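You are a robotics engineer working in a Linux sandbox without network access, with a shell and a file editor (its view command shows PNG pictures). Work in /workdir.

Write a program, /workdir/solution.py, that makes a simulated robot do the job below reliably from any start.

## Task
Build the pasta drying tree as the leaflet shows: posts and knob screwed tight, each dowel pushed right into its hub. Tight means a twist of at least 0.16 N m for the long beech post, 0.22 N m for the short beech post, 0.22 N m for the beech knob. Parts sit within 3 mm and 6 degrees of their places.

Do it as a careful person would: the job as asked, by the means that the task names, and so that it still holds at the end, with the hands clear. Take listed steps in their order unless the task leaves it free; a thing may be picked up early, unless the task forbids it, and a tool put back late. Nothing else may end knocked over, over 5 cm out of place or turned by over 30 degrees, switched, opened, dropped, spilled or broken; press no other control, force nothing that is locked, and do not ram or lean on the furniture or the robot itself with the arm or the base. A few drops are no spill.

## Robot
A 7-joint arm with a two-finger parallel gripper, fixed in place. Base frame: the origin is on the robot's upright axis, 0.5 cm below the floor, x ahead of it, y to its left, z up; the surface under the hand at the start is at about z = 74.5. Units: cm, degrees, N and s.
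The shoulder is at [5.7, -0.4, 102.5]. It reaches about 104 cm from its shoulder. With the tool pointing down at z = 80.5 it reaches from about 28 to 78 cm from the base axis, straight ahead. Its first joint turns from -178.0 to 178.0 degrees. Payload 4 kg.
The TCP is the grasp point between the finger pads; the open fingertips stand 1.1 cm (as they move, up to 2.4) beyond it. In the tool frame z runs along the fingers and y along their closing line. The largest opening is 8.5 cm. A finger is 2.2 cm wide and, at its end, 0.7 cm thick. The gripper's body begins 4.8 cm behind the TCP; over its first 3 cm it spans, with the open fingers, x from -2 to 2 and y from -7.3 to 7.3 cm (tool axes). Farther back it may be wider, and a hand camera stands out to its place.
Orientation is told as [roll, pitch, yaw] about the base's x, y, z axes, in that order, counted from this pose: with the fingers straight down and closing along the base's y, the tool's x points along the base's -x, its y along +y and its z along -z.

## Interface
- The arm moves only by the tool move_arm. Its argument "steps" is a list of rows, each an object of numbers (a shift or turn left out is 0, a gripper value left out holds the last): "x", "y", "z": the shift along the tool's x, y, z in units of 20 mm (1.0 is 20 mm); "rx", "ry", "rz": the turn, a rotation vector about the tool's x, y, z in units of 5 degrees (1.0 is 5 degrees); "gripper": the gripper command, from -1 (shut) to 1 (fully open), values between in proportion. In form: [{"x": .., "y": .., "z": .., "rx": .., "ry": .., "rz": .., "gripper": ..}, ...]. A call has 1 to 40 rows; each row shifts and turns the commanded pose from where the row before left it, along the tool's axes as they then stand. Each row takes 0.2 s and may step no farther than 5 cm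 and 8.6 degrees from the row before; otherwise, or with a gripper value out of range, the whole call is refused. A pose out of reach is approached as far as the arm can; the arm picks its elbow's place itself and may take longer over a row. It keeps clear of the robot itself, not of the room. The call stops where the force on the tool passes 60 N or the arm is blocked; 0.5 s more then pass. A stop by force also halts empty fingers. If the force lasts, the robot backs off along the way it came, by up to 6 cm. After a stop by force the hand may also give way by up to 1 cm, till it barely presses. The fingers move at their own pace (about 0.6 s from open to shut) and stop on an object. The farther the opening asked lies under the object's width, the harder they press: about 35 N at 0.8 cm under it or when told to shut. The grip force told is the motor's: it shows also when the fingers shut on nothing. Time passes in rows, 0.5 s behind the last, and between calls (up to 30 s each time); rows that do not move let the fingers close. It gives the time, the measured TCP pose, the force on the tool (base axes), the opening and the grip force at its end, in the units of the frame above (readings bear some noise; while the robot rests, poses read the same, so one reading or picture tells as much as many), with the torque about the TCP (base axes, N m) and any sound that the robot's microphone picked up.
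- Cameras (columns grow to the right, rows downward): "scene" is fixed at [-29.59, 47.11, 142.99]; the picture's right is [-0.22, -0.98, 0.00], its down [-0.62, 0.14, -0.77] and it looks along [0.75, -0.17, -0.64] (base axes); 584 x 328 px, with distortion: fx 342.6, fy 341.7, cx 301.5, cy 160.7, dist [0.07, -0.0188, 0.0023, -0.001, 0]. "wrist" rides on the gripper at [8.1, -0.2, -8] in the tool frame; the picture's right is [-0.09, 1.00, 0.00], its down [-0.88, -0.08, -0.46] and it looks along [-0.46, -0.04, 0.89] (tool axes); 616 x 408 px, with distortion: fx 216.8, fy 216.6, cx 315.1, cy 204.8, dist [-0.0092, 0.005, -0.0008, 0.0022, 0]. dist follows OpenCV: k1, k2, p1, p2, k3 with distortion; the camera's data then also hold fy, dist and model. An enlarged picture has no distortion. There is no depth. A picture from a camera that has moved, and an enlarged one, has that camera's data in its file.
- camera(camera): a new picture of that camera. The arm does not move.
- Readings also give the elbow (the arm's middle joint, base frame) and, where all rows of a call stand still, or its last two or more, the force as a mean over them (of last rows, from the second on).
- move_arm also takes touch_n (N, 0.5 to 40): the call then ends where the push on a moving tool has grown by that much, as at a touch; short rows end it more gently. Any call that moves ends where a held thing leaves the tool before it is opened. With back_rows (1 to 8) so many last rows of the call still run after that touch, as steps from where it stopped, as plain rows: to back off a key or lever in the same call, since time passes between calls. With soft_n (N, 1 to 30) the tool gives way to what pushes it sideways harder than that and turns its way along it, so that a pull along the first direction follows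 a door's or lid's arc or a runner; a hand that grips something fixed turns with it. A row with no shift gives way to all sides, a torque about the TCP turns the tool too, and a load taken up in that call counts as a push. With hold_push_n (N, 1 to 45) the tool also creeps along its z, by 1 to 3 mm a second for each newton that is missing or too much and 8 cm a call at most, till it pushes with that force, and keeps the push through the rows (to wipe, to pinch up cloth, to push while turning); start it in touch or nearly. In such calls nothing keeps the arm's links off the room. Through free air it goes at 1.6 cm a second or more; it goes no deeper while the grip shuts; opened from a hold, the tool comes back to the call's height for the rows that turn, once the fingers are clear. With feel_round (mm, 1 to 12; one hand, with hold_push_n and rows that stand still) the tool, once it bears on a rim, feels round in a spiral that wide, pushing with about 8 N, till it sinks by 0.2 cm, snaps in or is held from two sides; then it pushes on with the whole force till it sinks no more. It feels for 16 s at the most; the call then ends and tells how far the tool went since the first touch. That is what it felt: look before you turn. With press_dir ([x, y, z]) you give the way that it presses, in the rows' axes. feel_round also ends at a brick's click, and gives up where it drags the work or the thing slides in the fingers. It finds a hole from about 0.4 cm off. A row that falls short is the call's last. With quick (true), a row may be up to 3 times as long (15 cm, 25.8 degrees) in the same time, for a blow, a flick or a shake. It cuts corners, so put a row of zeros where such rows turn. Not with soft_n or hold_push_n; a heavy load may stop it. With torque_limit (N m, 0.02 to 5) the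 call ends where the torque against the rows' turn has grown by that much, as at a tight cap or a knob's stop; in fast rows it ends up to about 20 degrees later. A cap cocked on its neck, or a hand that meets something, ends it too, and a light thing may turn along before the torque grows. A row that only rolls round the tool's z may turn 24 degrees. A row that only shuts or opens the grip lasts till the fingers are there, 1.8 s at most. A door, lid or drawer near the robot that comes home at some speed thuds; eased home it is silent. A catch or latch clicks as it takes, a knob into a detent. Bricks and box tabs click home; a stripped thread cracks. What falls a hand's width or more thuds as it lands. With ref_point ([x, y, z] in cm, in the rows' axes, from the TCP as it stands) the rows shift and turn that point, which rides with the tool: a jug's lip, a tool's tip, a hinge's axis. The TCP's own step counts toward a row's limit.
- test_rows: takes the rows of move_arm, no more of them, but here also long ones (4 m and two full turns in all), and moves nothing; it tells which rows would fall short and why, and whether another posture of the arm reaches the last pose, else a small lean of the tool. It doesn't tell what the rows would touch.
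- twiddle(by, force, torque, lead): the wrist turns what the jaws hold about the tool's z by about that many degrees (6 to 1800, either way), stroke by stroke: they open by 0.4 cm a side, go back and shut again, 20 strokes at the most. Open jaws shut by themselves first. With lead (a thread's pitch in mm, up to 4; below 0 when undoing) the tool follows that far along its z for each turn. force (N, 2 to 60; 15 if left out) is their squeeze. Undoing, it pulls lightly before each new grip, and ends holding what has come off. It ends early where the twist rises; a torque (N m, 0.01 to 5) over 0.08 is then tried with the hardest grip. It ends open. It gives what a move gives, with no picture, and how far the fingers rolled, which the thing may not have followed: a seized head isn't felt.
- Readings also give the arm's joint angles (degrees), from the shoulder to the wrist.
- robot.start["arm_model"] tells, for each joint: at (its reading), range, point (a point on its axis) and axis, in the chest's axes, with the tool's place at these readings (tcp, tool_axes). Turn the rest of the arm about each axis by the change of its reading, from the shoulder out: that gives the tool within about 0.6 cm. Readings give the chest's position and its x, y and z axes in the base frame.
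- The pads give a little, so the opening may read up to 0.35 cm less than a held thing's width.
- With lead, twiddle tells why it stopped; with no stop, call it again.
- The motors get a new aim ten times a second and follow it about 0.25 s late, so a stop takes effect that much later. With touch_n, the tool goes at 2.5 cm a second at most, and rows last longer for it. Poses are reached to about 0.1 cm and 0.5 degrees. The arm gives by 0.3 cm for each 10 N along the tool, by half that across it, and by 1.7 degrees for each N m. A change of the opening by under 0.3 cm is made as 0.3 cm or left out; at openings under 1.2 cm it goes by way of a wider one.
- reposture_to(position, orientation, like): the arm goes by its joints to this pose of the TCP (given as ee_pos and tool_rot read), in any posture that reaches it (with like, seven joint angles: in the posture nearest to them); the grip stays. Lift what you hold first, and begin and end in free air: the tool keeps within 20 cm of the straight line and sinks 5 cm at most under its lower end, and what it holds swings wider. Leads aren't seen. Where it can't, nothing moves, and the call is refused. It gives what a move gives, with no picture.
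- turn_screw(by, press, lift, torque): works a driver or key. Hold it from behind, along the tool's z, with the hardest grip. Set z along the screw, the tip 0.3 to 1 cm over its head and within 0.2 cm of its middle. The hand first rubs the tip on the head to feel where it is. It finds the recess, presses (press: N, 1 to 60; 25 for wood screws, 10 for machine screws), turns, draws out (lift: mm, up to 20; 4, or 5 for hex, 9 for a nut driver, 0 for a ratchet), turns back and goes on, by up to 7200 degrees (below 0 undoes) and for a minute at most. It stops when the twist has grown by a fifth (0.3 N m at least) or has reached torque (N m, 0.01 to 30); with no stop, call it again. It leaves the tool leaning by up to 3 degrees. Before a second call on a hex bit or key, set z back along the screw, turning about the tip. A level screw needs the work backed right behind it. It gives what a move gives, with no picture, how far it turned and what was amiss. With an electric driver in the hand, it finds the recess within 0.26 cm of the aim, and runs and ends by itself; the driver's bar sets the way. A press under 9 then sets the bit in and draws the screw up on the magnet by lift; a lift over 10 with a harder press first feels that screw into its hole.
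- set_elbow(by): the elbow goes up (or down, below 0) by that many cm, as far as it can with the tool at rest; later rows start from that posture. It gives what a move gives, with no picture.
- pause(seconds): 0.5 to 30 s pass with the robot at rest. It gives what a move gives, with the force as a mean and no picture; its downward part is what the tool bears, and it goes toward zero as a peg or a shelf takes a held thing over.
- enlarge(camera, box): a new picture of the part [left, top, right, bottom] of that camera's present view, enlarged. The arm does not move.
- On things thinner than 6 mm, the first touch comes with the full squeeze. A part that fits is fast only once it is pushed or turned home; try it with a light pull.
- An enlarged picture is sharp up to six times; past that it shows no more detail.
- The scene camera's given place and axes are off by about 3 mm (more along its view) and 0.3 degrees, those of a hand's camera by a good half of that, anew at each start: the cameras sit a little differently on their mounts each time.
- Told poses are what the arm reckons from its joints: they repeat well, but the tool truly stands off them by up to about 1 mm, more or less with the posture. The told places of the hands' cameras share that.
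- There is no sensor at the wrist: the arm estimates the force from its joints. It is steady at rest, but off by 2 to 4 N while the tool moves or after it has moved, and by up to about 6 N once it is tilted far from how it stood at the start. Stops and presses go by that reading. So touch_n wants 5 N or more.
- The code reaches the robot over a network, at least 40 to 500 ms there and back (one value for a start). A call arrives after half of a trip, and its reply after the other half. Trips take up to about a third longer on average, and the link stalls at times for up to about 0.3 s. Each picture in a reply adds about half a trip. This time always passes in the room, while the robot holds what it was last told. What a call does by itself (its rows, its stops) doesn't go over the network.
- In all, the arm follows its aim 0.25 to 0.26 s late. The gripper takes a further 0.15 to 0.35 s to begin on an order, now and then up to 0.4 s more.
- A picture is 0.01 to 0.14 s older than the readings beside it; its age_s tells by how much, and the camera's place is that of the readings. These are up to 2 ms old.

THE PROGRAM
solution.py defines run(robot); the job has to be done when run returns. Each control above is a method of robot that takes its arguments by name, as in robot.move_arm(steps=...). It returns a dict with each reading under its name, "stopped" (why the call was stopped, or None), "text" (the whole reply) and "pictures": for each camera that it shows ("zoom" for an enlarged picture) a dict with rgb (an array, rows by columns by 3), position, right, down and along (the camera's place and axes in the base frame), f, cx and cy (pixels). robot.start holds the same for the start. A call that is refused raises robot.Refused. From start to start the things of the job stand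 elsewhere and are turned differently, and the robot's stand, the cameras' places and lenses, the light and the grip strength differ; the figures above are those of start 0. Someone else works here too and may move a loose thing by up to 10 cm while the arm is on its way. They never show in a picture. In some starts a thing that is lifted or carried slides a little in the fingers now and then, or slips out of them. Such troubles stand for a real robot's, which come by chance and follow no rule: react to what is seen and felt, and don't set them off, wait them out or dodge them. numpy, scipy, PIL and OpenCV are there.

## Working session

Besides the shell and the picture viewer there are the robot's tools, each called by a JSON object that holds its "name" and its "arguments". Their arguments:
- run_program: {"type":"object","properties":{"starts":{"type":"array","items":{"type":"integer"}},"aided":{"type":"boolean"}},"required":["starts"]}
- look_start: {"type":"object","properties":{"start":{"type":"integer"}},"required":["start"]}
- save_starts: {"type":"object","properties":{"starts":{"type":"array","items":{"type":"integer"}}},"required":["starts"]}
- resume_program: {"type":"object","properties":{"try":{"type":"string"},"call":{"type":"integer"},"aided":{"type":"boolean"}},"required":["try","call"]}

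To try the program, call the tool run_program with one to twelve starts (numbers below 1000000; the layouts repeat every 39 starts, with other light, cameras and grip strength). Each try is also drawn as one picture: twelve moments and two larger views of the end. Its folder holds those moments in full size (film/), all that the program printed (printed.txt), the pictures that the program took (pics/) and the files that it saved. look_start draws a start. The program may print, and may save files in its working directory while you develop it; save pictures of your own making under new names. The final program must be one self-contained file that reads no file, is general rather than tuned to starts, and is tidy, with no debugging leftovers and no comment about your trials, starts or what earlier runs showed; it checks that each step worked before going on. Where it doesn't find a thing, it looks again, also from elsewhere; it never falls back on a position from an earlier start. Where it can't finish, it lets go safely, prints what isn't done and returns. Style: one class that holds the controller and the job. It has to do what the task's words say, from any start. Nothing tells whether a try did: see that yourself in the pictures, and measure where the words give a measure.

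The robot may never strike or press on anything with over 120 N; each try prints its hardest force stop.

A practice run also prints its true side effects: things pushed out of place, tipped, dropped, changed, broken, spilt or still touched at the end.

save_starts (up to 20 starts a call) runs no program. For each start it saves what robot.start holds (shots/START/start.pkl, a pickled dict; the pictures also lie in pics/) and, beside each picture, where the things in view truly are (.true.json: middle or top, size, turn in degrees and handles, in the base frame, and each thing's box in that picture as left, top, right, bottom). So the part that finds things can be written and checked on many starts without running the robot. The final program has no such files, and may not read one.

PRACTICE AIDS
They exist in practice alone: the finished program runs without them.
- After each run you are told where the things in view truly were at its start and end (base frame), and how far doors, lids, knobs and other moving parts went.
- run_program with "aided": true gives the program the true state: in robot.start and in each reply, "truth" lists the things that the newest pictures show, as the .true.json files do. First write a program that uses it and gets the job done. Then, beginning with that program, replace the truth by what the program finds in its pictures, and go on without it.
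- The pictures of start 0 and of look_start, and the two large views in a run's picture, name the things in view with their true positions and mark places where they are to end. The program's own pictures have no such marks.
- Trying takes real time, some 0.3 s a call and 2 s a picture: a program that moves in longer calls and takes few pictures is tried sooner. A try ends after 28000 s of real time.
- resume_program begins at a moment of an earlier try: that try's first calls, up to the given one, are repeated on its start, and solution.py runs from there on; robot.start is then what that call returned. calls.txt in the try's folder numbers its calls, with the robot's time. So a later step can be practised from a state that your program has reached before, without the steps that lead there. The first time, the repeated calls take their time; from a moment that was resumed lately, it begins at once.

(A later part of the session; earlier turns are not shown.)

```bash
cd /workdir && sed -n 1,430p dev/main.py
```

```text
"""Builds the pasta drying tree.

Every part is a solid of revolution. The hand camera finds the parts by colour in a top-down map
and then places them exactly by fitting their outlines to the colour edges in its pictures.
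Poses are 4 x 4 matrices in the base frame (cm); a part's origin is its foot, its z is its axis.
"""
from contextlib import suppress
from types import SimpleNamespace as Record

import cv2
import numpy as np
from numpy.linalg import inv, norm
from scipy import ndimage
from scipy.spatial.transform import Rotation

X, Y, Z = np.eye(3)
HIDDEN, TABLE, GREY, WOOD, RED, GREEN = range(6)


def post_profile(length):
    return [(0, 1.9), (1.6, 1.9), (2.6, 1.3), (length - 1.4, 1.3), (length - 0.6, 1.7), (length, 1.7)]


def rod_profile(length, radius, chamfer):
    return [(0, radius - chamfer), (chamfer, radius), (length - chamfer, radius), (length, radius - chamfer)]


def shape(colour, profile, stud=0.0, holes=0, thread=0.0, grips=()):
    """A kind of part at nominal size.

    profile: (height, radius) corners. thread: how far the part has to be screwed down.
    grips: (height, the hand's slant from square toward the part's top), the handiest first.
    """
    return Record(colour=colour, profile=np.array([(0, 0), *profile, (profile[-1][0], 0)], float),
                  stud=stud, holes=holes, thread=thread, grips=grips)


SHAPES = {
    "base": shape(GREY, rod_profile(2.2, 8.48, 0.1), stud=1.2),
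    "green hub": shape(GREEN, rod_profile(2.8, 2.94, 0.1), holes=5, grips=[(1.9, 90), (1.6, 20)]),
    "red hub": shape(RED, rod_profile(2.8, 2.94, 0.1), holes=6, grips=[(1.9, 90), (1.6, 20)]),
    "long post": shape(WOOD, post_profile(12.5), stud=3.8, thread=0.4,
                       grips=[(12.2, 90), (6.8, 30), (6.8, 22), (6.8, 14)]),
    "short post": shape(WOOD, post_profile(7.5), stud=3.8, thread=0.4,
                        grips=[(7.2, 90), (4.35, 30), (4.35, 22), (4.35, 14)]),
    "long dowel": shape(WOOD, rod_profile(16.5, 0.6, 0.12),
                        grips=[(7, 6), (5.7, 0), (7, 12), (5.7, -6), (9.5, 16), (9.5, 22)]),
    "short dowel": shape(WOOD, rod_profile(11.5, 0.6, 0.12), grips=[(6.9, 10), (6.9, 6), (6.9, 16), (6.9, 22)]),
    "knob": shape(WOOD, [(0, 1.4), (1.35, 1.4), (2.15, 1.95), (2.95, 2.1), (3.85, 1.75), (4.25, 1.05), (4.35, 0.6)],
                  thread=0.85, grips=[(2.9, 90), (2.9, 45), (2.9, 30), (2.9, 15)]),
}
TRUNK = ("long post", "green hub", "short post", "red hub", "knob")
BRANCHES = (("short dowel", "green hub"), ("long dowel", "red hub"))
HOLE_RADIUS, HOLE_DEPTH, RACK_HEIGHT = 0.7, 1.8, 2.0
THREAD_LEAD, TIGHT = 1.25, 0.33

UPPER_ARM, FOREARM, HAND = 42.08, 31.43, 30.95
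REACH = 72.2
MAP_CELL, MAP_CELLS = 0.3, 450
WIDE_OPEN = 8.5
ATTEMPTS = 6
OUTLOOKS = ((0, 54), (10, 60), (-10, 46))
CASTS = np.array([(0, 0), (9, 5), (-9, -5), (9, -5), (-9, 5), (0, 10), (0, -10)]) / 100 + (0.01, -0.02)


def new_part(kind, pose):
    return Record(identity=object(), kind=kind, pose=pose, holes=0, dowels={})


def shift(vector):
    vector = np.asarray(vector, float)
    pose = np.tile(np.eye(4), vector.shape[:-1] + (1, 1))
    pose[..., :3, 3] = vector
    return pose


def turn(axis, degrees=1.0):
    vector = np.multiply.outer(np.asarray(degrees, float), axis)
    pose = shift(np.zeros_like(vector))
    matrices = Rotation.from_rotvec(vector.reshape(-1, 3), degrees=True).as_matrix()
    pose[..., :3, :3] = matrices.reshape(vector.shape + (3,))
    return pose


def turning(pose):
    """The rotation vector of a pose, in degrees."""
    return Rotation.from_matrix(pose[..., :3, :3]).as_rotvec(degrees=True)


def apply(pose, points):
    if np.ndim(points) == 1:
        return pose[..., :3, :3] @ points + pose[..., :3, 3]
    return points @ pose[..., :3, :3].swapaxes(-1, -2) + pose[..., None, :3, 3]


def unit(vectors):
    return vectors / np.maximum(norm(vectors, axis=-1, keepdims=True), 1e-9)


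def bearing(vector):
    return np.degrees(np.arctan2(vector[..., 1], vector[..., 0]))


def excess(value, limit):
    return np.maximum(value - limit, 0)


def fingertip(opening):
    """How far the fingertips stand beyond the TCP."""
    return 2.4 - 1.3 * (max(opening, 0) / 8.5) ** 2.4


def gaps(points, cylinders):
    """Signed distances from points to cylinders given as rows of foot, axis, length and radius."""
    foot, axis, length, radius = cylinders[:, :3], cylinders[:, 3:6], cylinders[:, 6], cylinders[:, 7]
    along = points @ axis.T - (foot * axis).sum(1)
    squared = (points ** 2).sum(-1, keepdims=True) - 2 * points @ foot.T + (foot ** 2).sum(1)
    beside = np.sqrt(excess(squared, along ** 2)) - radius
    beyond = np.maximum(-along, along - length)
    return np.hypot(excess(beside, 0), excess(beyond, 0)) + np.minimum(np.maximum(beside, beyond), 0)


def paced(poses_at, pace):
    """Rows along a path (a function of 0..1), at most pace cm each, that start and end gently."""
    fine = np.linspace(0, 1, 30)
    poses = poses_at(fine)
    steps = inv(poses[:-1]) @ poses[1:]
    effort = np.cumsum(np.maximum(norm(steps[:, :3, 3], axis=1) / pace, norm(turning(steps), axis=1) / 7) + 1e-6)
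    count = int(np.ceil(effort[-1])) + 2
    speed = np.minimum(np.minimum(np.arange(1, count + 1), np.arange(count, 0, -1)), 3)
    return poses_at(np.interp(np.cumsum(speed) / speed.sum() * effort[-1], np.r_[0, effort], fine))


class TreeBuilder:
    """The arm's controller, its vision and the job. A step that goes wrong raises RuntimeError."""

    def __init__(self, robot):
        self.robot = robot
        start = robot.start
        points = np.array(start["arm_model"]["point"])
        self.shoulder = np.array(start["chest position"]) + [*points[0, :2], points[1, 2]]
        self.held = self.in_hand = None
        self.read(start)
        self.aim = self.tool
        self.lens = start["pictures"]["wrist"]
        self.mount = inv(self.tool) @ self.camera_pose(self.lens)
        self.mount_error = np.eye(4)
        self.neutral = CASTS[0]
        self.dowel_lightness = 1.0
        self.scale = 1.0
        self.table = 74.5
        self.ahead = bearing(self.tool[:3, 3] - self.shoulder)
        self.tree = []
        self.loose = []
        self.racks = []
        self.walls = np.empty((0, 8))
        self.ground = None

    # ---------------------------------------------------------------- parts

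    def profile(self, kind):
        return SHAPES[kind].profile.T * self.scale

    def size(self, kind):
        """Length, radius and stud length."""
        heights, radii = self.profile(kind)
        return heights[-1], radii.max(), SHAPES[kind].stud * self.scale

    def middle(self, part):
        return apply(part.pose, self.size(part.kind)[0] / 2 * Z)

    def mounted(self, kind):
        return next((part for part in self.tree if part.kind == kind), None)

    def top(self, part):
        return apply(part.pose, self.size(part.kind)[0] * Z)

    def girth(self, kind, height):
        heights, radii = self.profile(kind)
        return np.interp(height, heights[1:-1], radii[1:-1], left=0, right=0)

    def cylinders(self, parts):
        rows = []
        for part in parts:
            length, radius, stud = self.size(part.kind)
            rows.append([*part.pose[:3, 3], *part.pose[:3, 2], length, radius])
            if stud:
                rows.append([*apply(part.pose, length * Z), *part.pose[:3, 2], stud, 0.4])
        return np.reshape(rows, (-1, 8))

    def balls(self, kind):
        """Spheres (centre, radius) along a part's axis that roughly fill it."""
        length, radius, stud = self.size(kind)
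        inset = min(radius, length / 2)
        body = np.linspace(inset, length - inset, int(length / 1.2) + 1)
        return np.array([(0, 0, h, radius) for h in body] + [(0, 0, length + h, 0.4) for h in np.arange(0.5, stud)])

    def lying(self, kind, spot, heading, floor):
        """The pose in which a part rests on its side with its middle over spot."""
        heights, radii = self.profile(kind)
        fine = np.linspace(0, heights[-1], 50)
        balance = np.average(fine, weights=self.girth(kind, fine) ** 2)
        tilts = np.radians(np.arange(-15, 15, 0.1))[:, None]
        lifts = (radii * np.cos(tilts) - (heights - balance) * np.sin(tilts)).max(1)
        tilt = tilts[lifts.argmin(), 0]
        level = floor + lifts.min() + (heights[-1] / 2 - balance) * np.sin(tilt)
        return (shift([*spot[:2], level]) @ turn(Z, heading) @ turn(Y, 90 - np.degrees(tilt))
                @ shift(-heights[-1] / 2 * Z))

    def socket(self, hub, hole, out=0.0):
        """The pose of a dowel that is so far short of home in a hole; its x points up."""
        length, radius, _ = self.size(hub.kind)
        return (hub.pose @ turn(Z, hole * 360 / SHAPES[hub.kind].holes)
                @ shift([radius - HOLE_DEPTH * self.scale + out, 0, length / 2]) @ turn(Y, 90) @ turn(Z, 180))

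    # ---------------------------------------------------------------- arm model

    def wrist(self, poses):
        return poses[..., :3, 3] - HAND * poses[..., :3, 2] - self.shoulder

    def joints(self, poses):
        """Joint angles with the elbow straight up."""
        wrist = self.wrist(poses)
        span = norm(wrist, axis=-1)
        elbow = np.arccos(np.clip((span ** 2 - UPPER_ARM ** 2 - FOREARM ** 2) / (2 * UPPER_ARM * FOREARM), -1, 1))
        lift = np.arccos(wrist[..., 2] / span) - np.arctan2(FOREARM * np.sin(elbow), UPPER_ARM + FOREARM * np.cos(elbow))
        swing, lift, elbow = bearing(wrist), np.degrees(lift), np.degrees(elbow)
        hand = turn(Y, -lift - elbow) @ turn(Z, -swing) @ poses
        bend = np.degrees(np.arccos(np.clip(hand[..., 2, 2], -1, 1)))
        return np.stack([swing, lift, 0 * lift, elbow, -bearing(hand[..., :3, 2]), bend, bearing(hand[..., 2, :3])], -1)

    def pose_at(self, joints):
        swing, lift, _, elbow, twist, bend, roll = joints.T
        return (shift(self.shoulder) @ turn(Z, swing) @ turn(Y, lift) @ shift(UPPER_ARM * Z) @ turn(Y, elbow)
                @ shift(FOREARM * Z) @ turn(Z, -twist) @ turn(Y, bend) @ shift(HAND * Z) @ turn(Z, 180 - roll))

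    def strain(self, poses):
        """A cost that is small in easy postures and above 1 where the arm cannot follow."""
        span = norm(self.wrist(poses), axis=-1)
        twist, bend, roll = np.moveaxis(np.abs(self.joints(poses))[..., 4:], -1, 0)
        roll_limit = np.interp(span, [58, 70], [180, 166])
        hard = (4 * excess(span, REACH) + excess(29, span) + excess(bend, 112) / 2 + excess(8, bend) / 4
                + excess(twist, 125) / 10 + excess(roll, roll_limit) / 2)
        return hard + excess(span, 66) / 60 + excess(25, bend) / 100 + excess(roll, 90) / 400 + roll / 4000

    def within_reach(self, pose):
        """The pose, drawn level toward the shoulder as far as the arm's length demands."""
        wrist = self.wrist(pose)
        allowed = np.sqrt(max(REACH ** 2 - wrist[2] ** 2, 100))
        return shift(-unit(wrist * [1, 1, 0]) * excess(norm(wrist[:2]), allowed)) @ pose

    def hand_balls(self, opening):
        """Spheres (centre, radius) in the tool frame that fill the hand and what it holds."""
        half, tip = opening / 2, fingertip(opening)
        side = np.array([(0.75, half + 0.35, tip - 0.35, 0.35), (-0.75, half + 0.35, tip - 0.35, 0.35),
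                         (0, half + 0.7, tip - 2, 1), (0, half + 1.2, tip - 3.8, 1.3), (0, half + 1.6, tip - 5.5, 1.7),
                         (0, 3.6 + opening / 5, -6.5, 2), (0, 1.5, -7, 2.2), (5.8, 3.3, -15, 2.2)])
        centre = [(0, 0, -h, 3.8) for h in (11, 13, 15, 18, 21, 24)] + [(0, 0, -28, 4.8), (0, 0, -32, 4.8)]
        fittings = [(8.4, 0, -9.8, 2.3), (5.8, 0, -14.5, 2.4), (-4.1, 0, -9.5, 1.4), (-4.1, 0, -11.5, 1.4)]
        balls = np.vstack([side, side * [1, -1, 1, 1], centre, fittings])
        if self.held:
            load = self.balls(self.held.kind)
            balls = np.vstack([balls, np.column_stack([apply(self.in_hand, load[:, :3]), load[:, 3]])])
        return balls

    def clearances(self, poses, opening, ignore=None):
        """For each pose, the hand's distance from each obstacle."""
        parts = [part for part in self.tree + self.loose if part is not ignore]
        fixtures = [[0, 0, self.table - 50, *Z, 50, 300], [*self.shoulder[:2], 0, *Z, self.shoulder[2] + 6, 11]]
        obstacles = np.vstack([self.cylinders(parts), fixtures, self.walls])
        balls = self.hand_balls(opening)
        return np.array([(gaps(apply(pose, balls[:, :3]), obstacles) - balls[:, 3:]).min(0) for pose in poses])

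    def crowding(self, pose, opening, ignore):
        """A cost that is small where the hand has room and above 1 where it would hit something."""
        room = self.clearances([pose], opening, ignore)
        return (6 * excess(0.15, room) + 0.04 * excess(2, room) ** 2).sum()

    # ---------------------------------------------------------------- motion

    def read(self, reply):
        pose = shift(reply["ee_pos"])
        pose[:3, :3] = Rotation.from_euler("xyz", reply["tool_rot"], degrees=True).as_matrix()
        self.place_tool(pose @ turn(Y, 180))
        self.angles = np.array(reply["joint angles"])
        self.opening = reply["gripper_width"]
        return reply

    def place_tool(self, pose):
        self.tool = pose
        if self.held:
            self.held.pose = pose @ self.in_hand

    def command(self, name, **arguments):
        """A control that moves the arm by itself, so that the commanded pose has to be read anew."""
        reply = self.read(getattr(self.robot, name)(**arguments))
        self.aim = self.tool
        return reply

    def follow(self, poses, **options):
        """Moves through the poses, one row each; tells whether the last was reached without a stop."""
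        for first in range(0, len(poses), 40):
            chunk = np.array([self.aim, *poses[first:first + 40]])
            steps = inv(chunk[:-1]) @ chunk[1:]
            rows = np.column_stack([steps[:, :3, 3] / 2, turning(steps) / 5]).tolist()
            reply = self.command("move_arm", steps=[dict(zip(("x", "y", "z", "rx", "ry", "rz"), row)) for row in rows],
                                 **options)
            lost = self.opening < 0.4 or ("left the tool" in reply["text"] and self.held not in self.tree)
            if self.held and lost:
                kind, self.held = self.held.kind, None
                raise RuntimeError(f"the {kind} slipped out of the fingers")
            if reply["stopped"] or "out of reach" in reply["text"]:
                return False
            self.aim = chunk[-1]
        return True

    def glide(self, goal, pace=1.5, **options):
        """Moves in a straight line."""
        start, step = self.aim, inv(self.aim) @ goal
        line = paced(lambda s: start @ shift(np.outer(s, step[:3, 3])) @ turn(turning(step), s), pace)
        return self.follow(line, **options)

    def trim(self, goal):
        """Takes out what the measured pose still lacks of a goal close by."""
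        self.aim = self.tool
        self.glide(goal, 0.5)

    def route(self, goal):
        """Rows to the goal that keep clear of everything known, going over or round it where needed."""
        def legs(stops, pace):
            joints = [self.joints(pose) for pose in stops]
            for angles, near in zip(joints, (self.angles, joints[0], joints[3])):
                angles[6] += 360 * np.round((near[6] - angles[6]) / 360)
            for angles in joints[1:3]:
                angles[5] = min(angles[5], 110)
            return np.concatenate([paced(lambda s: self.pose_at(a + np.outer(s, b - a)), pace)
                                   for a, b in zip(joints, joints[1:]) if np.abs(b - a).max() > 0.2] + [[goal]])

        wanted = np.minimum(self.clearances([self.aim, goal], self.opening).min(0), 2.5) - 0.2
        low, high = max(self.aim[2, 3], goal[2, 3]), self.table + 46
        chance = np.random.default_rng(0)
        best = (np.inf, None)
        for trial in range(80):
            ends = [self.aim, goal]
            if trial:
                level = min(low + 4 * (trial - 1), high) if trial < 10 else low + chance.random() * (high - low)
                spread = 0 if trial < 10 else 7
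                ends = [self.within_reach(shift([*chance.normal(0, spread, 2), level - end[2, 3]]) @ end) for end in ends]
            stops = [self.aim, *ends, goal]
            lack = excess(wanted, self.clearances(legs(stops, 2.0), self.opening)).max()
            best = min(best, (lack, stops), key=lambda option: option[0])
            if lack < 0.01 * trial + 0.01:
                break
        if best[0] > 1.8:
            raise RuntimeError("there is no clear way for the arm")
        return legs(best[1], 3.5)

    def travel(self, goal):
        if abs(self.angles[2]) > 35 and abs(self.angles[6]) < 130:
            self.command("set_elbow", by=20)
        if not self.follow(self.route(self.within_reach(goal))):
            raise RuntimeError("the arm was stopped on its way")
        drift = inv(self.aim) @ self.tool
        self.aim = self.aim @ shift(0.7 * drift[:3, 3]) @ turn(turning(drift), 0.5)

    def grip(self, opening):
        if abs(opening - self.opening) > 0.2:
            self.read(self.robot.move_arm(steps=[{"gripper": float(np.clip(opening / 4.25 - 1, -1, 1))}]))

    def back_off(self, distance):
        self.glide(self.within_reach(self.aim @ shift(-distance * Z)))

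    # ---------------------------------------------------------------- pictures

    @staticmethod
    def camera_pose(picture):
        pose = shift(picture["position"])
        axes = np.column_stack([picture["right"], picture["down"], picture["along"]])
        pose[:3, :3] = Rotation.from_matrix(axes).as_matrix()
        return pose

    def picture(self, centre=None, radius=None):
        """A view from the hand camera with its pixels sorted by colour, enlarged round centre if given."""
        frame = np.array(self.lens["rgb"].shape[1::-1], float)
        half, spot = frame / 2, frame / 2
        if centre is not None:
            ray = apply(inv(self.tool @ self.mount @ self.mount_error), centre)
            span = self.lens["f"] * radius * norm(ray) / ray[2] ** 2
            half = np.clip(span, 20, half)
            spot = np.clip(ray[:2] / ray[2] * self.lens["f"] + [self.lens["cx"], self.lens["cy"]], half, frame - half)
        box = np.clip([spot - half, spot + half], 0, frame).ravel().tolist()
        return self.view(self.robot.enlarge(camera="wrist", box=box)["pictures"]["zoom"])

    def view(self, picture):
        view = Record(pose=self.camera_pose(picture), f=picture["f"], centre=np.array([picture["cx"], picture["cy"]]),
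                      rgb=cv2.GaussianBlur(picture["rgb"].astype(np.float32), (0, 0), 0.7))
        self.place_tool(view.pose @ inv(self.mount))
        view.tint = np.log((view.rgb[..., ::2] + 8) / (view.rgb[..., 1:2] + 8))
        view.hand = self.hand_mask(view)
        self.sort_colours(view)
        return view

    def sort_colours(self, view):
        red, blue = np.moveaxis(view.tint - self.neutral, -1, 0)
        hue, strength = np.degrees(np.arctan2(blue, red)) % 360, np.hypot(red, blue)
        labels = np.select([strength < 0.11, (hue > 75) & (hue < 168), (hue >= 168) & (hue < 255),
                            red > np.where(blue > -0.1, 0.2 - 1.8 * blue, 0.34 - 0.42 * blue)],
                           [GREY, TABLE, GREEN, RED], WOOD)
        colourless = (strength < 0.13) | (strength * view.rgb.max(2) < 12)
        hand = ndimage.binary_opening(view.hand & colourless, iterations=2)
        view.labels = np.where(hand, HIDDEN, labels).astype(np.uint8)

    def hand_mask(self, view):
        """The pixels that may show the fingers or the palm."""
        half, tip = self.opening / 2, fingertip(self.opening)
        slabs = [[(1.4, half - 0.3, half + 1.1, tip + 0.4), (1.5, half - 0.3, half + 2, tip - 4)],
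                 [(2.3, half - 0.3, half + 3.2, tip - 3.4), (2.3, 0.3, 7.3, -7)],
                 [(2.4, -4, 4, -4.8), (3.5, -4, 4, -7.5)]]
        mask = np.zeros(view.rgb.shape[:2], np.uint8)
        for slab in slabs:
            for side in (1, -1):
                corners = np.array([(x, side * y, z) for wide, *ys, z in slab for x in (wide, -wide) for y in ys])
                pixels = self.project(view, apply(self.tool, corners))
                cv2.fillConvexPoly(mask, cv2.convexHull(pixels.astype(np.int32)), 1)
        return mask

    def eye(self, view):
        return (view.pose @ self.mount_error)[:3, 3]

    def project(self, view, points):
```

```bash
cd /workdir && sed -n 430,830p dev/main.py
```

```text
    def project(self, view, points):
        rays = apply(inv(view.pose @ self.mount_error), points)
        return (rays[..., :2] / np.maximum(rays[..., 2:], 0.5) * view.f + view.centre).astype(np.float32)

    def labels_at(self, view, points):
        return cv2.remap(view.labels, self.project(view, points), None, cv2.INTER_NEAREST, borderValue=HIDDEN)

    def colours_at(self, view, points):
        return cv2.remap(view.rgb, self.project(view, points), None, cv2.INTER_LINEAR, borderMode=cv2.BORDER_REPLICATE)

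    # ---------------------------------------------------------------- outline fitting

    def outline(self, part, eye, spacing):
        """Points on a part's visible contour and hole rims, with the directions that lead off its colour."""
        heights, radii = self.profile(part.kind)
        local_eye = apply(inv(part.pose), eye)
        lengths = np.hypot(np.diff(heights), np.diff(radii))
        outward, upward = np.diff(heights) / lengths, -np.diff(radii) / lengths
        facing = outward * radii[1:] - upward * (local_eye[2] - heights[1:])
        limb = np.arccos(np.clip(facing / np.maximum(outward * norm(local_eye[:2]), 1e-6), -1, 1))
        # The contour runs up each face at its limb angle and round each rim to the next face's angle.
        knots = [np.repeat(heights, 2)[1:-1], np.repeat(radii, 2)[1:-1], *np.repeat([limb, outward, upward], 2, 1)]
        runs = np.zeros(len(knots[0]))
        runs[1::2], runs[2::2] = lengths * (np.sin(limb) > 1e-3), radii[1:-1] * np.abs(np.diff(limb))
        marks = np.cumsum(runs + 1e-9)
        stations = np.arange(spacing / 2, marks[-1], spacing) + [[0], [1e-4]]
        height, radius, angle, out, up = (np.tile(np.interp(stations, marks, knot), 2) for knot in knots)
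        angle = angle * np.repeat([1, -1], stations.shape[1]) + np.radians(bearing(local_eye))
        spoke = np.stack([np.cos(angle), np.sin(angle), 0 * angle], -1)
        points, onward = spoke * radius[..., None] + height[..., None] * Z
        normals = unit(np.cross(points - local_eye, onward - points))
        normals *= np.sign((normals * (spoke * out[..., None] + up[..., None] * Z)[0]).sum(1))[:, None]
        probes = (points + 0.06 * normals)[:, None] + unit(points - local_eye)[:, None] * np.arange(-9, 9, 0.3)[:, None]
        free = (norm(probes[..., :2], axis=-1) >= self.girth(part.kind, probes[..., 2])).all(1)
        points, normals = points[free], normals[free]
        for hole in range(part.holes):
            frame = turn(Z, hole * 360 / part.holes) @ shift(heights[-1] / 2 * Z)
            if unit(apply(inv(frame), local_eye) - radii.max() * X)[0] > 0.35:
                angle = np.linspace(0, 2 * np.pi, 48, endpoint=False)
                across, above = HOLE_RADIUS * self.scale * np.array([np.cos(angle), np.sin(angle)])
                rim = apply(frame, np.column_stack([np.sqrt(radii.max() ** 2 - across ** 2), across, above]))
                inward = unit(np.cross(np.roll(rim, -1, 0) - np.roll(rim, 1, 0), rim - local_eye))
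                points, normals = np.vstack([points, rim]), np.vstack([normals, inward])
        points, normals = apply(part.pose, points), normals @ part.pose[:3, :3].T
        seen = self.in_sight(points, eye, part)
        return points[seen], normals[seen]

    def in_sight(self, points, eye, owner):
        """Which points of a part are hidden neither by the tree, by the part in the hand nor by its own stud."""
        others = self.cylinders([part for part in [*self.tree[1:], self.held] if part and part is not owner])
        others = np.vstack([others, self.cylinders([owner])[1:]])
        probes = points[:, None] + unit(eye - points)[:, None] * np.geomspace(0.4, 25, 30)[:, None]
        return (gaps(probes, others) > 0).all((1, 2))

    def edges(self, part, view, reach):
        """Looks up to reach cm to both sides of the outline for the edge of the part's colour."""
        eye = self.eye(view)
        pixel = norm(self.middle(part) - eye) / view.f
        points, normals = self.outline(part, eye, max(1.2 * pixel, self.size(part.kind)[1] / 30, 0.1))
        if not len(points):
            points, normals = np.array([eye + Z]), np.array([X])
        reach = max(reach, 2 * pixel)
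        step = max(pixel / 2, reach / 30, 0.01)
        count = int(reach / step) + 6
        offsets = np.arange(-count, count + 1) * step
        probes = points[:, None] + normals[:, None] * offsets[:, None]
        labels = self.labels_at(view, probes)
        own = labels == SHAPES[part.kind].colour
        window = np.r_[np.full(5, 0.2), np.zeros(6)]
        passage = (ndimage.correlate1d(1.0 * own, window, mode="nearest")
                   * ndimage.correlate1d(1.0 * (~own & (labels != HIDDEN)), window[::-1], mode="nearest"))
        passage = ndimage.maximum_filter1d(passage * (passage > 0.6), 5) * (np.abs(offsets) <= reach)
        colours = self.colours_at(view, probes)
        slope = norm(ndimage.gaussian_filter1d(colours - 0.7 * colours.mean(2, keepdims=True), 1, 1, order=1), axis=2)
        merit = passage * slope / (1 + (offsets / reach) ** 2)
        found = merit.max(1) > 0
        near = np.s_[:, count - 4:count + 5]
        by_hand = cv2.remap(view.hand, self.project(view, probes[near]), None, cv2.INTER_NEAREST).any(1)
        return Record(points=points, normals=normals, misses=offsets[merit.argmax(1)], pixel=pixel, found=found,
                      seen=found | (labels[near] != HIDDEN).all(1), unclear=own[near].all(1) | (by_hand & ~found))

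    def fit(self, part, views, reach, slack, basis=None, calibrate=False):
        """Moves the part's pose till its outline lies on the edges, and tells how well it then agrees.

        slack holds the expected errors along (cm) and about (degrees) the axes of basis.
        With calibrate, the parts' common scale and the camera's place on its mount are fitted too.
        """
        basis = shift(self.middle(part)) if basis is None else basis
        slack = np.r_[slack, np.multiply(calibrate, [0.05, 0.15, 0.15, 0.25, 0.17, 0.17, 0.17])]
        total = np.zeros(13)

        def leverage(points, normals, frame):
            moments = np.radians(np.cross(points - frame[:3, 3], normals))
            return np.hstack([normals @ frame[:3, :3], moments @ frame[:3, :3]])

        for width in (reach, *np.geomspace(reach, 0.1, 5)):
            rows = []
            for view in views:
                edge = self.edges(part, view, width)
                points, normals = edge.points[edge.found], edge.normals[edge.found]
                noise = (0.15 * width + 0.4 * edge.pixel) * np.sqrt(max(len(points) / (4 if calibrate else 20), 1))
                rows.append(np.column_stack([
                    leverage(points, normals, basis), (normals * (points - part.pose[:3, 3])).sum(1),
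                    -leverage(points, normals, view.pose @ self.mount_error), edge.misses[edge.found],
                    np.tile([noise, max(width / 3, 0.7 * edge.pixel)], (len(points), 1))]))
            rows = np.vstack(rows)
            slopes, (misses, noise, tolerance) = rows[:, :13] * slack, rows[:, 13:].T
            step = np.zeros(13)
            for _ in range(4):
                weights = 1 / (noise * (1 + ((misses - slopes @ step) / tolerance) ** 2)) ** 2
                trust = 1 / (1 + ((total + step) / 2) ** 2)
                step = np.linalg.solve(slopes.T * weights @ slopes + np.diag(trust),
                                       slopes.T * weights @ misses - trust * total)
            total += step
            step = step * slack
            part.pose = basis @ shift(step[:3]) @ turn(step[3:6]) @ inv(basis) @ part.pose
            self.scale *= 1 + step[6]
            self.mount_error = self.mount_error @ shift(step[7:10]) @ turn(step[10:])
        return self.agreement(part, views)

    def agreement(self, part, views):
        """From 0 to 1, how much of the outline in sight lies on edges; the part's two ends count extra."""
        rows = []
        for view in views:
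            edge = self.edges(part, view, 0.15)
            closeness = (edge.found & ~edge.unclear) * np.exp(-(edge.misses / (0.06 + 1.2 * edge.pixel)) ** 2)
            rows.append(np.array([closeness, edge.unclear, edge.normals @ part.pose[:3, 2]])[:, edge.seen])
        sure, unclear, lengthwise = np.hstack(rows)
        if len(sure) < 15:
            return 0.0
        hits = sure + unclear / 2
        at_ends = hits if part is self.held or part in self.tree else sure
        ends = [at_ends[end].mean() for end in (lengthwise > 0.6, lengthwise < -0.6) if end.sum() > 2]
        return 0.75 * hits.mean() + 0.25 * min(ends + [hits.mean()])

    # ---------------------------------------------------------------- finding things

    def chart(self, views):
        """A top-down map of the work area: for each colour, its share of the views of each cell."""
        centre = apply(shift(self.shoulder) @ turn(Z, self.ahead), 50 * X)
        corner = np.r_[centre[:2] - MAP_CELL * MAP_CELLS / 2, self.table + RACK_HEIGHT * self.scale]
        cells = corner + MAP_CELL * np.dstack([*np.indices((MAP_CELLS,) * 2), np.zeros((MAP_CELLS,) * 2)])
        shares = np.zeros((6, MAP_CELLS, MAP_CELLS), np.float32)
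        for view in views:
            steepness = unit(self.eye(view) - cells)[..., 2] ** 6
            shares += (self.labels_at(view, cells) == np.arange(6)[:, None, None]) * steepness
        shares[HIDDEN] = 1e-5
        return Record(cells=cells, shares=shares / shares.sum(0))

    def sightings(self, kind, chart, upright):
        """Poses at which the map shows a patch of the part's colour and shape, the likeliest first."""
        heights, radii = self.profile(kind)
        backdrop = chart.shares[TABLE].copy()
        if self.tree and kind != "base":
            backdrop += chart.shares[GREY] * (gaps(chart.cells, self.cylinders(self.tree[:1]))[..., 0] < 1)
        own = chart.shares[SHAPES[kind].colour]
        half = int((max(heights[-1] / 2, radii.max()) + 3) / MAP_CELL)
        u, v = np.mgrid[-half:half + 1, -half:half + 1] * MAP_CELL
        headings = [0] if upright else np.arange(0, 180, 180 / int(2 * heights[-1] + 4))
        fills, surrounds = [], []
        for angle in np.radians(headings):
            along, across = u * np.cos(angle) + v * np.sin(angle), v * np.cos(angle) - u * np.sin(angle)
            girth = self.girth(kind, along + heights[-1] / 2)
            body = np.hypot(u, v) < radii.max() if upright else np.abs(across) < girth
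            distance = ndimage.distance_transform_edt(~body) * MAP_CELL - radii.max() / 8
            ring = (distance > 0.25) & (distance < 1.2)
            fills.append(cv2.filter2D(own, -1, body / body.sum()))
            surrounds.append(cv2.filter2D(backdrop, -1, ring / ring.sum()))
        scores = np.multiply(fills, surrounds)
        best, way = scores.max(0), scores.argmax(0)
        peaks = np.argwhere((best > 0.25) & (best == ndimage.maximum_filter(best, 9)))
        peaks = sorted(map(tuple, peaks), key=lambda peak: -best[peak])[:30 if "dowel" in kind else 4]
        if upright:
            return [shift([*chart.cells[peak][:2], self.table]) for peak in peaks]
        poses = []
        for peak in peaks:
            floors = [RACK_HEIGHT * self.scale - radii.max()] * ("dowel" in kind)
            if not floors or surrounds[way[peak]][peak] > 0.7:
                floors.append(0)
            poses += [self.lying(kind, chart.cells[peak], headings[way[peak]] + flip, self.table + floor)
                      for flip in ((0, 180) if SHAPES[kind].thread else (0,)) for floor in floors]
        return poses

    def finish(self, dowel, views):
        """How light a dowel is beside the table, and how evenly so along its length."""
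        line = apply(dowel.pose, np.outer(np.linspace(0.1, 0.9, 40) * self.size(dowel.kind)[0], Z))[None]
        ring = self.middle(dowel) + apply(turn(Z, np.arange(0, 360, 6)), 9 * X)[None]
        looks = []
        for view in views:
            wood = self.colours_at(view, line).sum(2)[self.labels_at(view, line) != HIDDEN]
            table = self.colours_at(view, ring).sum(2)[self.labels_at(view, ring) == TABLE]
            if len(wood) > 20 and len(table) > 3:
                looks.append((np.median(wood) / np.median(table), np.percentile(wood, 15) / np.percentile(wood, 85)))
        lightness, evenness = np.transpose(looks or [(self.dowel_lightness, 1)])
        return np.median(lightness), evenness.max()

    def likeness(self, part, views):
        """From 0 to 1, whether a post has its stud where it should, and a dowel is not a rack's dark, notched rail."""
        length, _, stud = self.size(part.kind)
        if stud:
            line = apply(part.pose, np.outer(np.linspace(0.4, 0.9, 8) * stud + length, Z))[None]
            return 1 - 0.25 * np.mean([self.labels_at(view, line) == TABLE for view in views])
        if "dowel" in part.kind:
            lightness, evenness = self.finish(part, views)
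            edges = [self.edges(part, view, 0.15) for view in views]
            touches_wood = sum(edge.unclear.sum() - 0.05 * edge.seen.sum() for edge in edges) > 0
            raised = self.middle(part)[2] > self.table + 1.1
            return (np.interp(lightness / self.dowel_lightness, [0.4, 0.9], [0.5, 1])
                    * np.interp(evenness, [0.65, 0.92], [0.5, 1]) * (1 if raised == touches_wood else 0.85))
        return 1.0

    def find_parts(self, chart, views):
        """Finds all the parts that are neither in the tree nor in the hand."""
        known = self.tree + [self.held] * bool(self.held)
        candidates = []
        for kind in list(SHAPES)[1:]:
            if self.missing(kind, known):
                for upright in (False,) if "dowel" in kind else (False, True):
                    for pose in self.sightings(kind, chart, upright):
                        resting, propped = new_part(kind, pose), new_part(kind, pose)
                        merit = self.fit(resting, views, 0.9, [0.5, 0.5, 0.05, 0, 0, 5]) * self.likeness(resting, views)
                        candidates.append((merit, resting))
                        if 0.25 < merit < 0.75:
                            tilt = 0 if upright else 5
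                            merit = self.fit(propped, views, 1.2, [0.5, 0.5, 1, tilt, tilt, 5])
                            candidates.append((merit * self.likeness(propped, views) - 0.07, propped))
        found = []
        for merit, part in sorted(candidates, key=lambda candidate: -candidate[0]):
            core = apply(part.pose, self.balls(part.kind)[:, :3])
            overlap = (gaps(core, self.cylinders(known + found)) < 0.3).any(1).mean()
            cell = norm(self.ground.cells - self.middle(part), axis=1).argmin()
            on_table = core[:, 2].min() > self.table and self.ground.inland[cell] > 0.5
            if merit > 0.5 and overlap < 0.3 and on_table and self.missing(part.kind, known + found):
                found.append(part)
        return found

    @staticmethod
    def missing(kind, parts):
        wanted = {dowel: SHAPES[hub].holes for dowel, hub in BRANCHES}.get(kind, 1)
        return wanted - sum(part.kind == kind for part in parts)

    def find_base(self, chart, views, calibrate=False):
        before = self.scale, self.mount_error
        for pose in self.sightings("base", chart, True):
            base = new_part("base", pose)
            if self.fit(base, views, 2.0, [1, 1, 0.7 * calibrate, 0, 0, 0], calibrate=calibrate) > 0.65:
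                if abs(self.scale - 1) < 0.2:
                    return base
            self.scale, self.mount_error = before
        return None

    def map_room(self, chart):
        """Notes where the table top is, and takes its far borders for walls."""
        blue = ndimage.binary_opening(chart.shares[TABLE] > 0.5, iterations=3)
        near_blue = ndimage.distance_transform_edt(~blue) * MAP_CELL < 11
        inland = ndimage.distance_transform_edt(near_blue) * MAP_CELL - 11
        self.ground = Record(cells=chart.cells[::5, ::5].reshape(-1, 3), inland=inland[::5, ::5].ravel())
        walls = []
        for heading in self.ahead + np.arange(-70, 70, 2.5):
            ray = apply(shift(self.shoulder) @ turn(Z, heading), np.outer(np.arange(30, 100, 0.5), X))
            index = ((ray - chart.cells[0, 0])[:, :2] / MAP_CELL).T
            depth = ndimage.map_coordinates(inland, index, order=0)
            seen = ndimage.map_coordinates(chart.shares[HIDDEN], index, order=0, cval=1) < 0.5
            beyond = seen & (depth < -1) & (np.maximum.accumulate(depth) > 8)
            if beyond.any():
                walls.append([*ray[beyond.argmax(), :2], 0, *Z, 200, 0])
        self.walls = np.reshape(walls, (-1, 8))

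    def lookout(self, heading, distance=54):
        lean = np.degrees(np.arcsin(-self.mount[0, 2])) - 7
        return (shift([*self.shoulder[:2], self.table + 41]) @ turn(Z, heading) @ shift(distance * X)
                @ turn(Y, -lean) @ turn(X, 180))

    def above(self, point, height, spin=0):
        """The tool pointing down over a point, turned by spin from the arm's own direction."""
        return shift(point + height * Z) @ turn(Z, bearing(point - self.shoulder) + spin) @ turn(X, 180)

    def survey(self, offset, distance):
        """Looks over the table from high above and takes stock of the parts."""
        headings = self.ahead + offset + np.array([-26, 0, 26])
        views = []
        for heading in headings[::-1] if bearing(self.aim[:3, 3] - self.shoulder) > self.ahead else headings:
            self.travel(self.lookout(heading, distance))
            views.append(self.picture())
        chart = self.chart(views)
        self.map_room(chart)
        base = self.find_base(chart, views)
        if base and norm(self.top(base) - self.top(self.tree[0])) > 0.7:
            self.shift_tree(self.top(base) - self.top(self.tree[0]))
        self.loose = self.find_parts(chart, views)
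        dowels = [new_part(part.kind, part.pose) for part in self.loose if "dowel" in part.kind]
        self.racks += dowels
        if len(dowels) > 8:
            self.dowel_lightness = np.median([self.finish(dowel, views)[0] for dowel in dowels])

    def shift_tree(self, vector):
        for part in self.tree:
            part.pose = shift(vector * [1, 1, 0]) @ part.pose

    def portrait(self, part):
        length, radius, _ = self.size(part.kind)
        return self.picture(self.middle(part), np.hypot(length / 2, radius) + 1.5)

    def look_at(self, part, doubt):
        """Measures anew a part whose place is known to within about doubt cm."""
        before, views = part.pose, [self.portrait(part)]
        tilt = 0 if part.pose[2, 2] > 0.99 else 2 * doubt
        fits = []
        for nudge in 3 * doubt * np.array([0 * Z, -Z, X, -X, Y, -Y] if tilt else [0 * Z]):
            part.pose = shift(nudge) @ before
            merit = self.fit(part, views, 0.5 + 1.5 * doubt, [doubt, doubt, doubt / 4, tilt, tilt, 4 * tilt])
            fits.append((merit - 0.05 * nudge.any(), part.pose))
            if merit > 0.85:
                break
        (merit, measured), part.pose = max(fits, key=lambda fit: fit[0]), before
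        if merit < 0.5:
            raise RuntimeError(f"the {part.kind} is not where it was")
        if part in self.tree and not tilt:
            self.shift_tree((measured - before)[:3, 3])
        part.pose = measured

    def look_at_held(self):
        """Measures how the held part sits in the fingers; a dowel is judged by its ends unless it has slid far."""
        part = self.held
        for whole in (False, True, False) if "dowel" in part.kind else (True,):
            ends = (part.pose[:3, 3], 1.3), (self.top(part), 3)
            views = [self.portrait(part)] if whole else [self.picture(*end) for end in ends]
            if not whole and (views[1].labels == WOOD).mean() > 0.25:
                del views[1]
            fits = []
            for doubt in (1, 5):
                slack = [0.1 * doubt, 0.03, 0.1 * doubt, 0.3, doubt, 0.3]
                fits.append((self.fit(part, views, 0.9 + 0.1 * doubt, slack, self.tool) - 0.02 * doubt, part.pose))
            merit, part.pose = max(fits, key=lambda fit: fit[0])
            if merit > 0.7 and not whole:
                break
        if merit < 0.5:
            raise RuntimeError(f"the {part.kind} sits badly in the fingers")
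        self.in_hand = inv(self.tool) @ part.pose

    # ---------------------------------------------------------------- taking and putting down

    def grasp(self, kind, height, slant):
        """The tool's pose in a part's frame, the width that the fingers meet there, and their opening before."""
        width = 2 * self.girth(kind, height * self.scale)
        pose = shift(height * self.scale * Z) @ turn(Y, -90 - slant) @ shift(-1.15 * (slant < 90) * Z)
        return Record(pose=pose, width=width, opening=min(width + (1.3 if "dowel" in kind else 2.2), WIDE_OPEN))

    def grasps(self, kind):
        return [self.grasp(kind, *grip) for grip in SHAPES[kind].grips]

    def off_table(self, tools, grasp):
        """The tool poses, drawn back as far as the fingertips need to clear the table."""
        corners = [(x, y * (grasp.opening / 2 + 0.7), fingertip(grasp.width)) for x in (-1.1, 1.1) for y in (-1, 1)]
        lack = excess(self.table + 0.15, apply(tools, np.array(corners))[..., 2].min(-1))
        return tools @ shift(np.multiply.outer(lack / np.minimum(tools[..., 2, 2], -0.3), Z))

    def best_hold(self, poses, grasp, ignore=None):
        """The easiest of all the ways to hold a part that has one of the poses."""
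        spins = np.arange(0, 360, 5)
        tools = np.concatenate([pose @ turn(Z, bearing(pose[2]) + spins) @ grasp.pose for pose in poses])
        raised = self.off_table(tools, grasp)
        shallow = norm((raised - tools)[:, :3, 3], axis=1)
        costs = 2 * tools[:, 2, 1] ** 2 + 0.2 * shallow + 10 * excess(shallow, 1) + self.strain(raised)
        for index in np.argsort(costs)[:60]:
            costs[index] += self.crowding(raised[index], grasp.opening, ignore) - 1000
        best = costs.argmin()
        return Record(cost=costs[best] + 1000, tool=raised[best], pose=poses[best // len(spins)])

    def plan_move(self, part, grasps, goals):
        """The grasp that suits both the part as it lies and a goal, with its tool pose; None if there is none."""
        poses, plans = [part.pose], []
        if not SHAPES[part.kind].thread and part not in self.tree:
            poses.append(part.pose @ shift(self.size(part.kind)[0] * Z) @ turn(X, 180))
        for rank, grasp in enumerate(grasps):
            here, there = self.best_hold(poses, grasp, part), self.best_hold(goals, grasp, part)
            if max(here.cost, there.cost) < 1.5:
                cost = here.cost + there.cost + 0.06 * rank
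                plans.append(Record(cost=cost, grasp=grasp, tool=here.tool, pose=here.pose))
        return min(plans, key=lambda plan: plan.cost, default=None)

    def carrying(self, goals):
        """The easiest way to hold the part in the hand at one of the goals."""
        return self.best_hold(goals, Record(pose=inv(self.in_hand), width=self.opening, opening=self.opening + 1))

    def aligned(self, tool, goal):
        """The pose next to tool in which the held part has the foot and the axis of goal."""
        held = tool @ self.in_hand
        swing = turn(np.degrees(np.cross(held[:3, 2], goal[:3, 2])))
        return shift(goal[:3, 3]) @ swing @ shift(-held[:3, 3]) @ tool

    def reach_round(self, part, grasp, tool):
        """Brings the open fingers round a part, making sure on the way that it has stayed in its place."""
        local = inv(part.pose) @ tool
        self.travel(tool @ shift(-8 * Z))
        self.grip(WIDE_OPEN)
        self.look_at(part, 0.4)
        self.grip(grasp.opening)
        tool = self.off_table(part.pose @ local, grasp)
        self.trim(tool @ shift(-6 * Z))
        if not self.glide(tool, 0.5, touch_n=10) and norm((self.tool - tool)[:3, 3]) > 0.4:
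```

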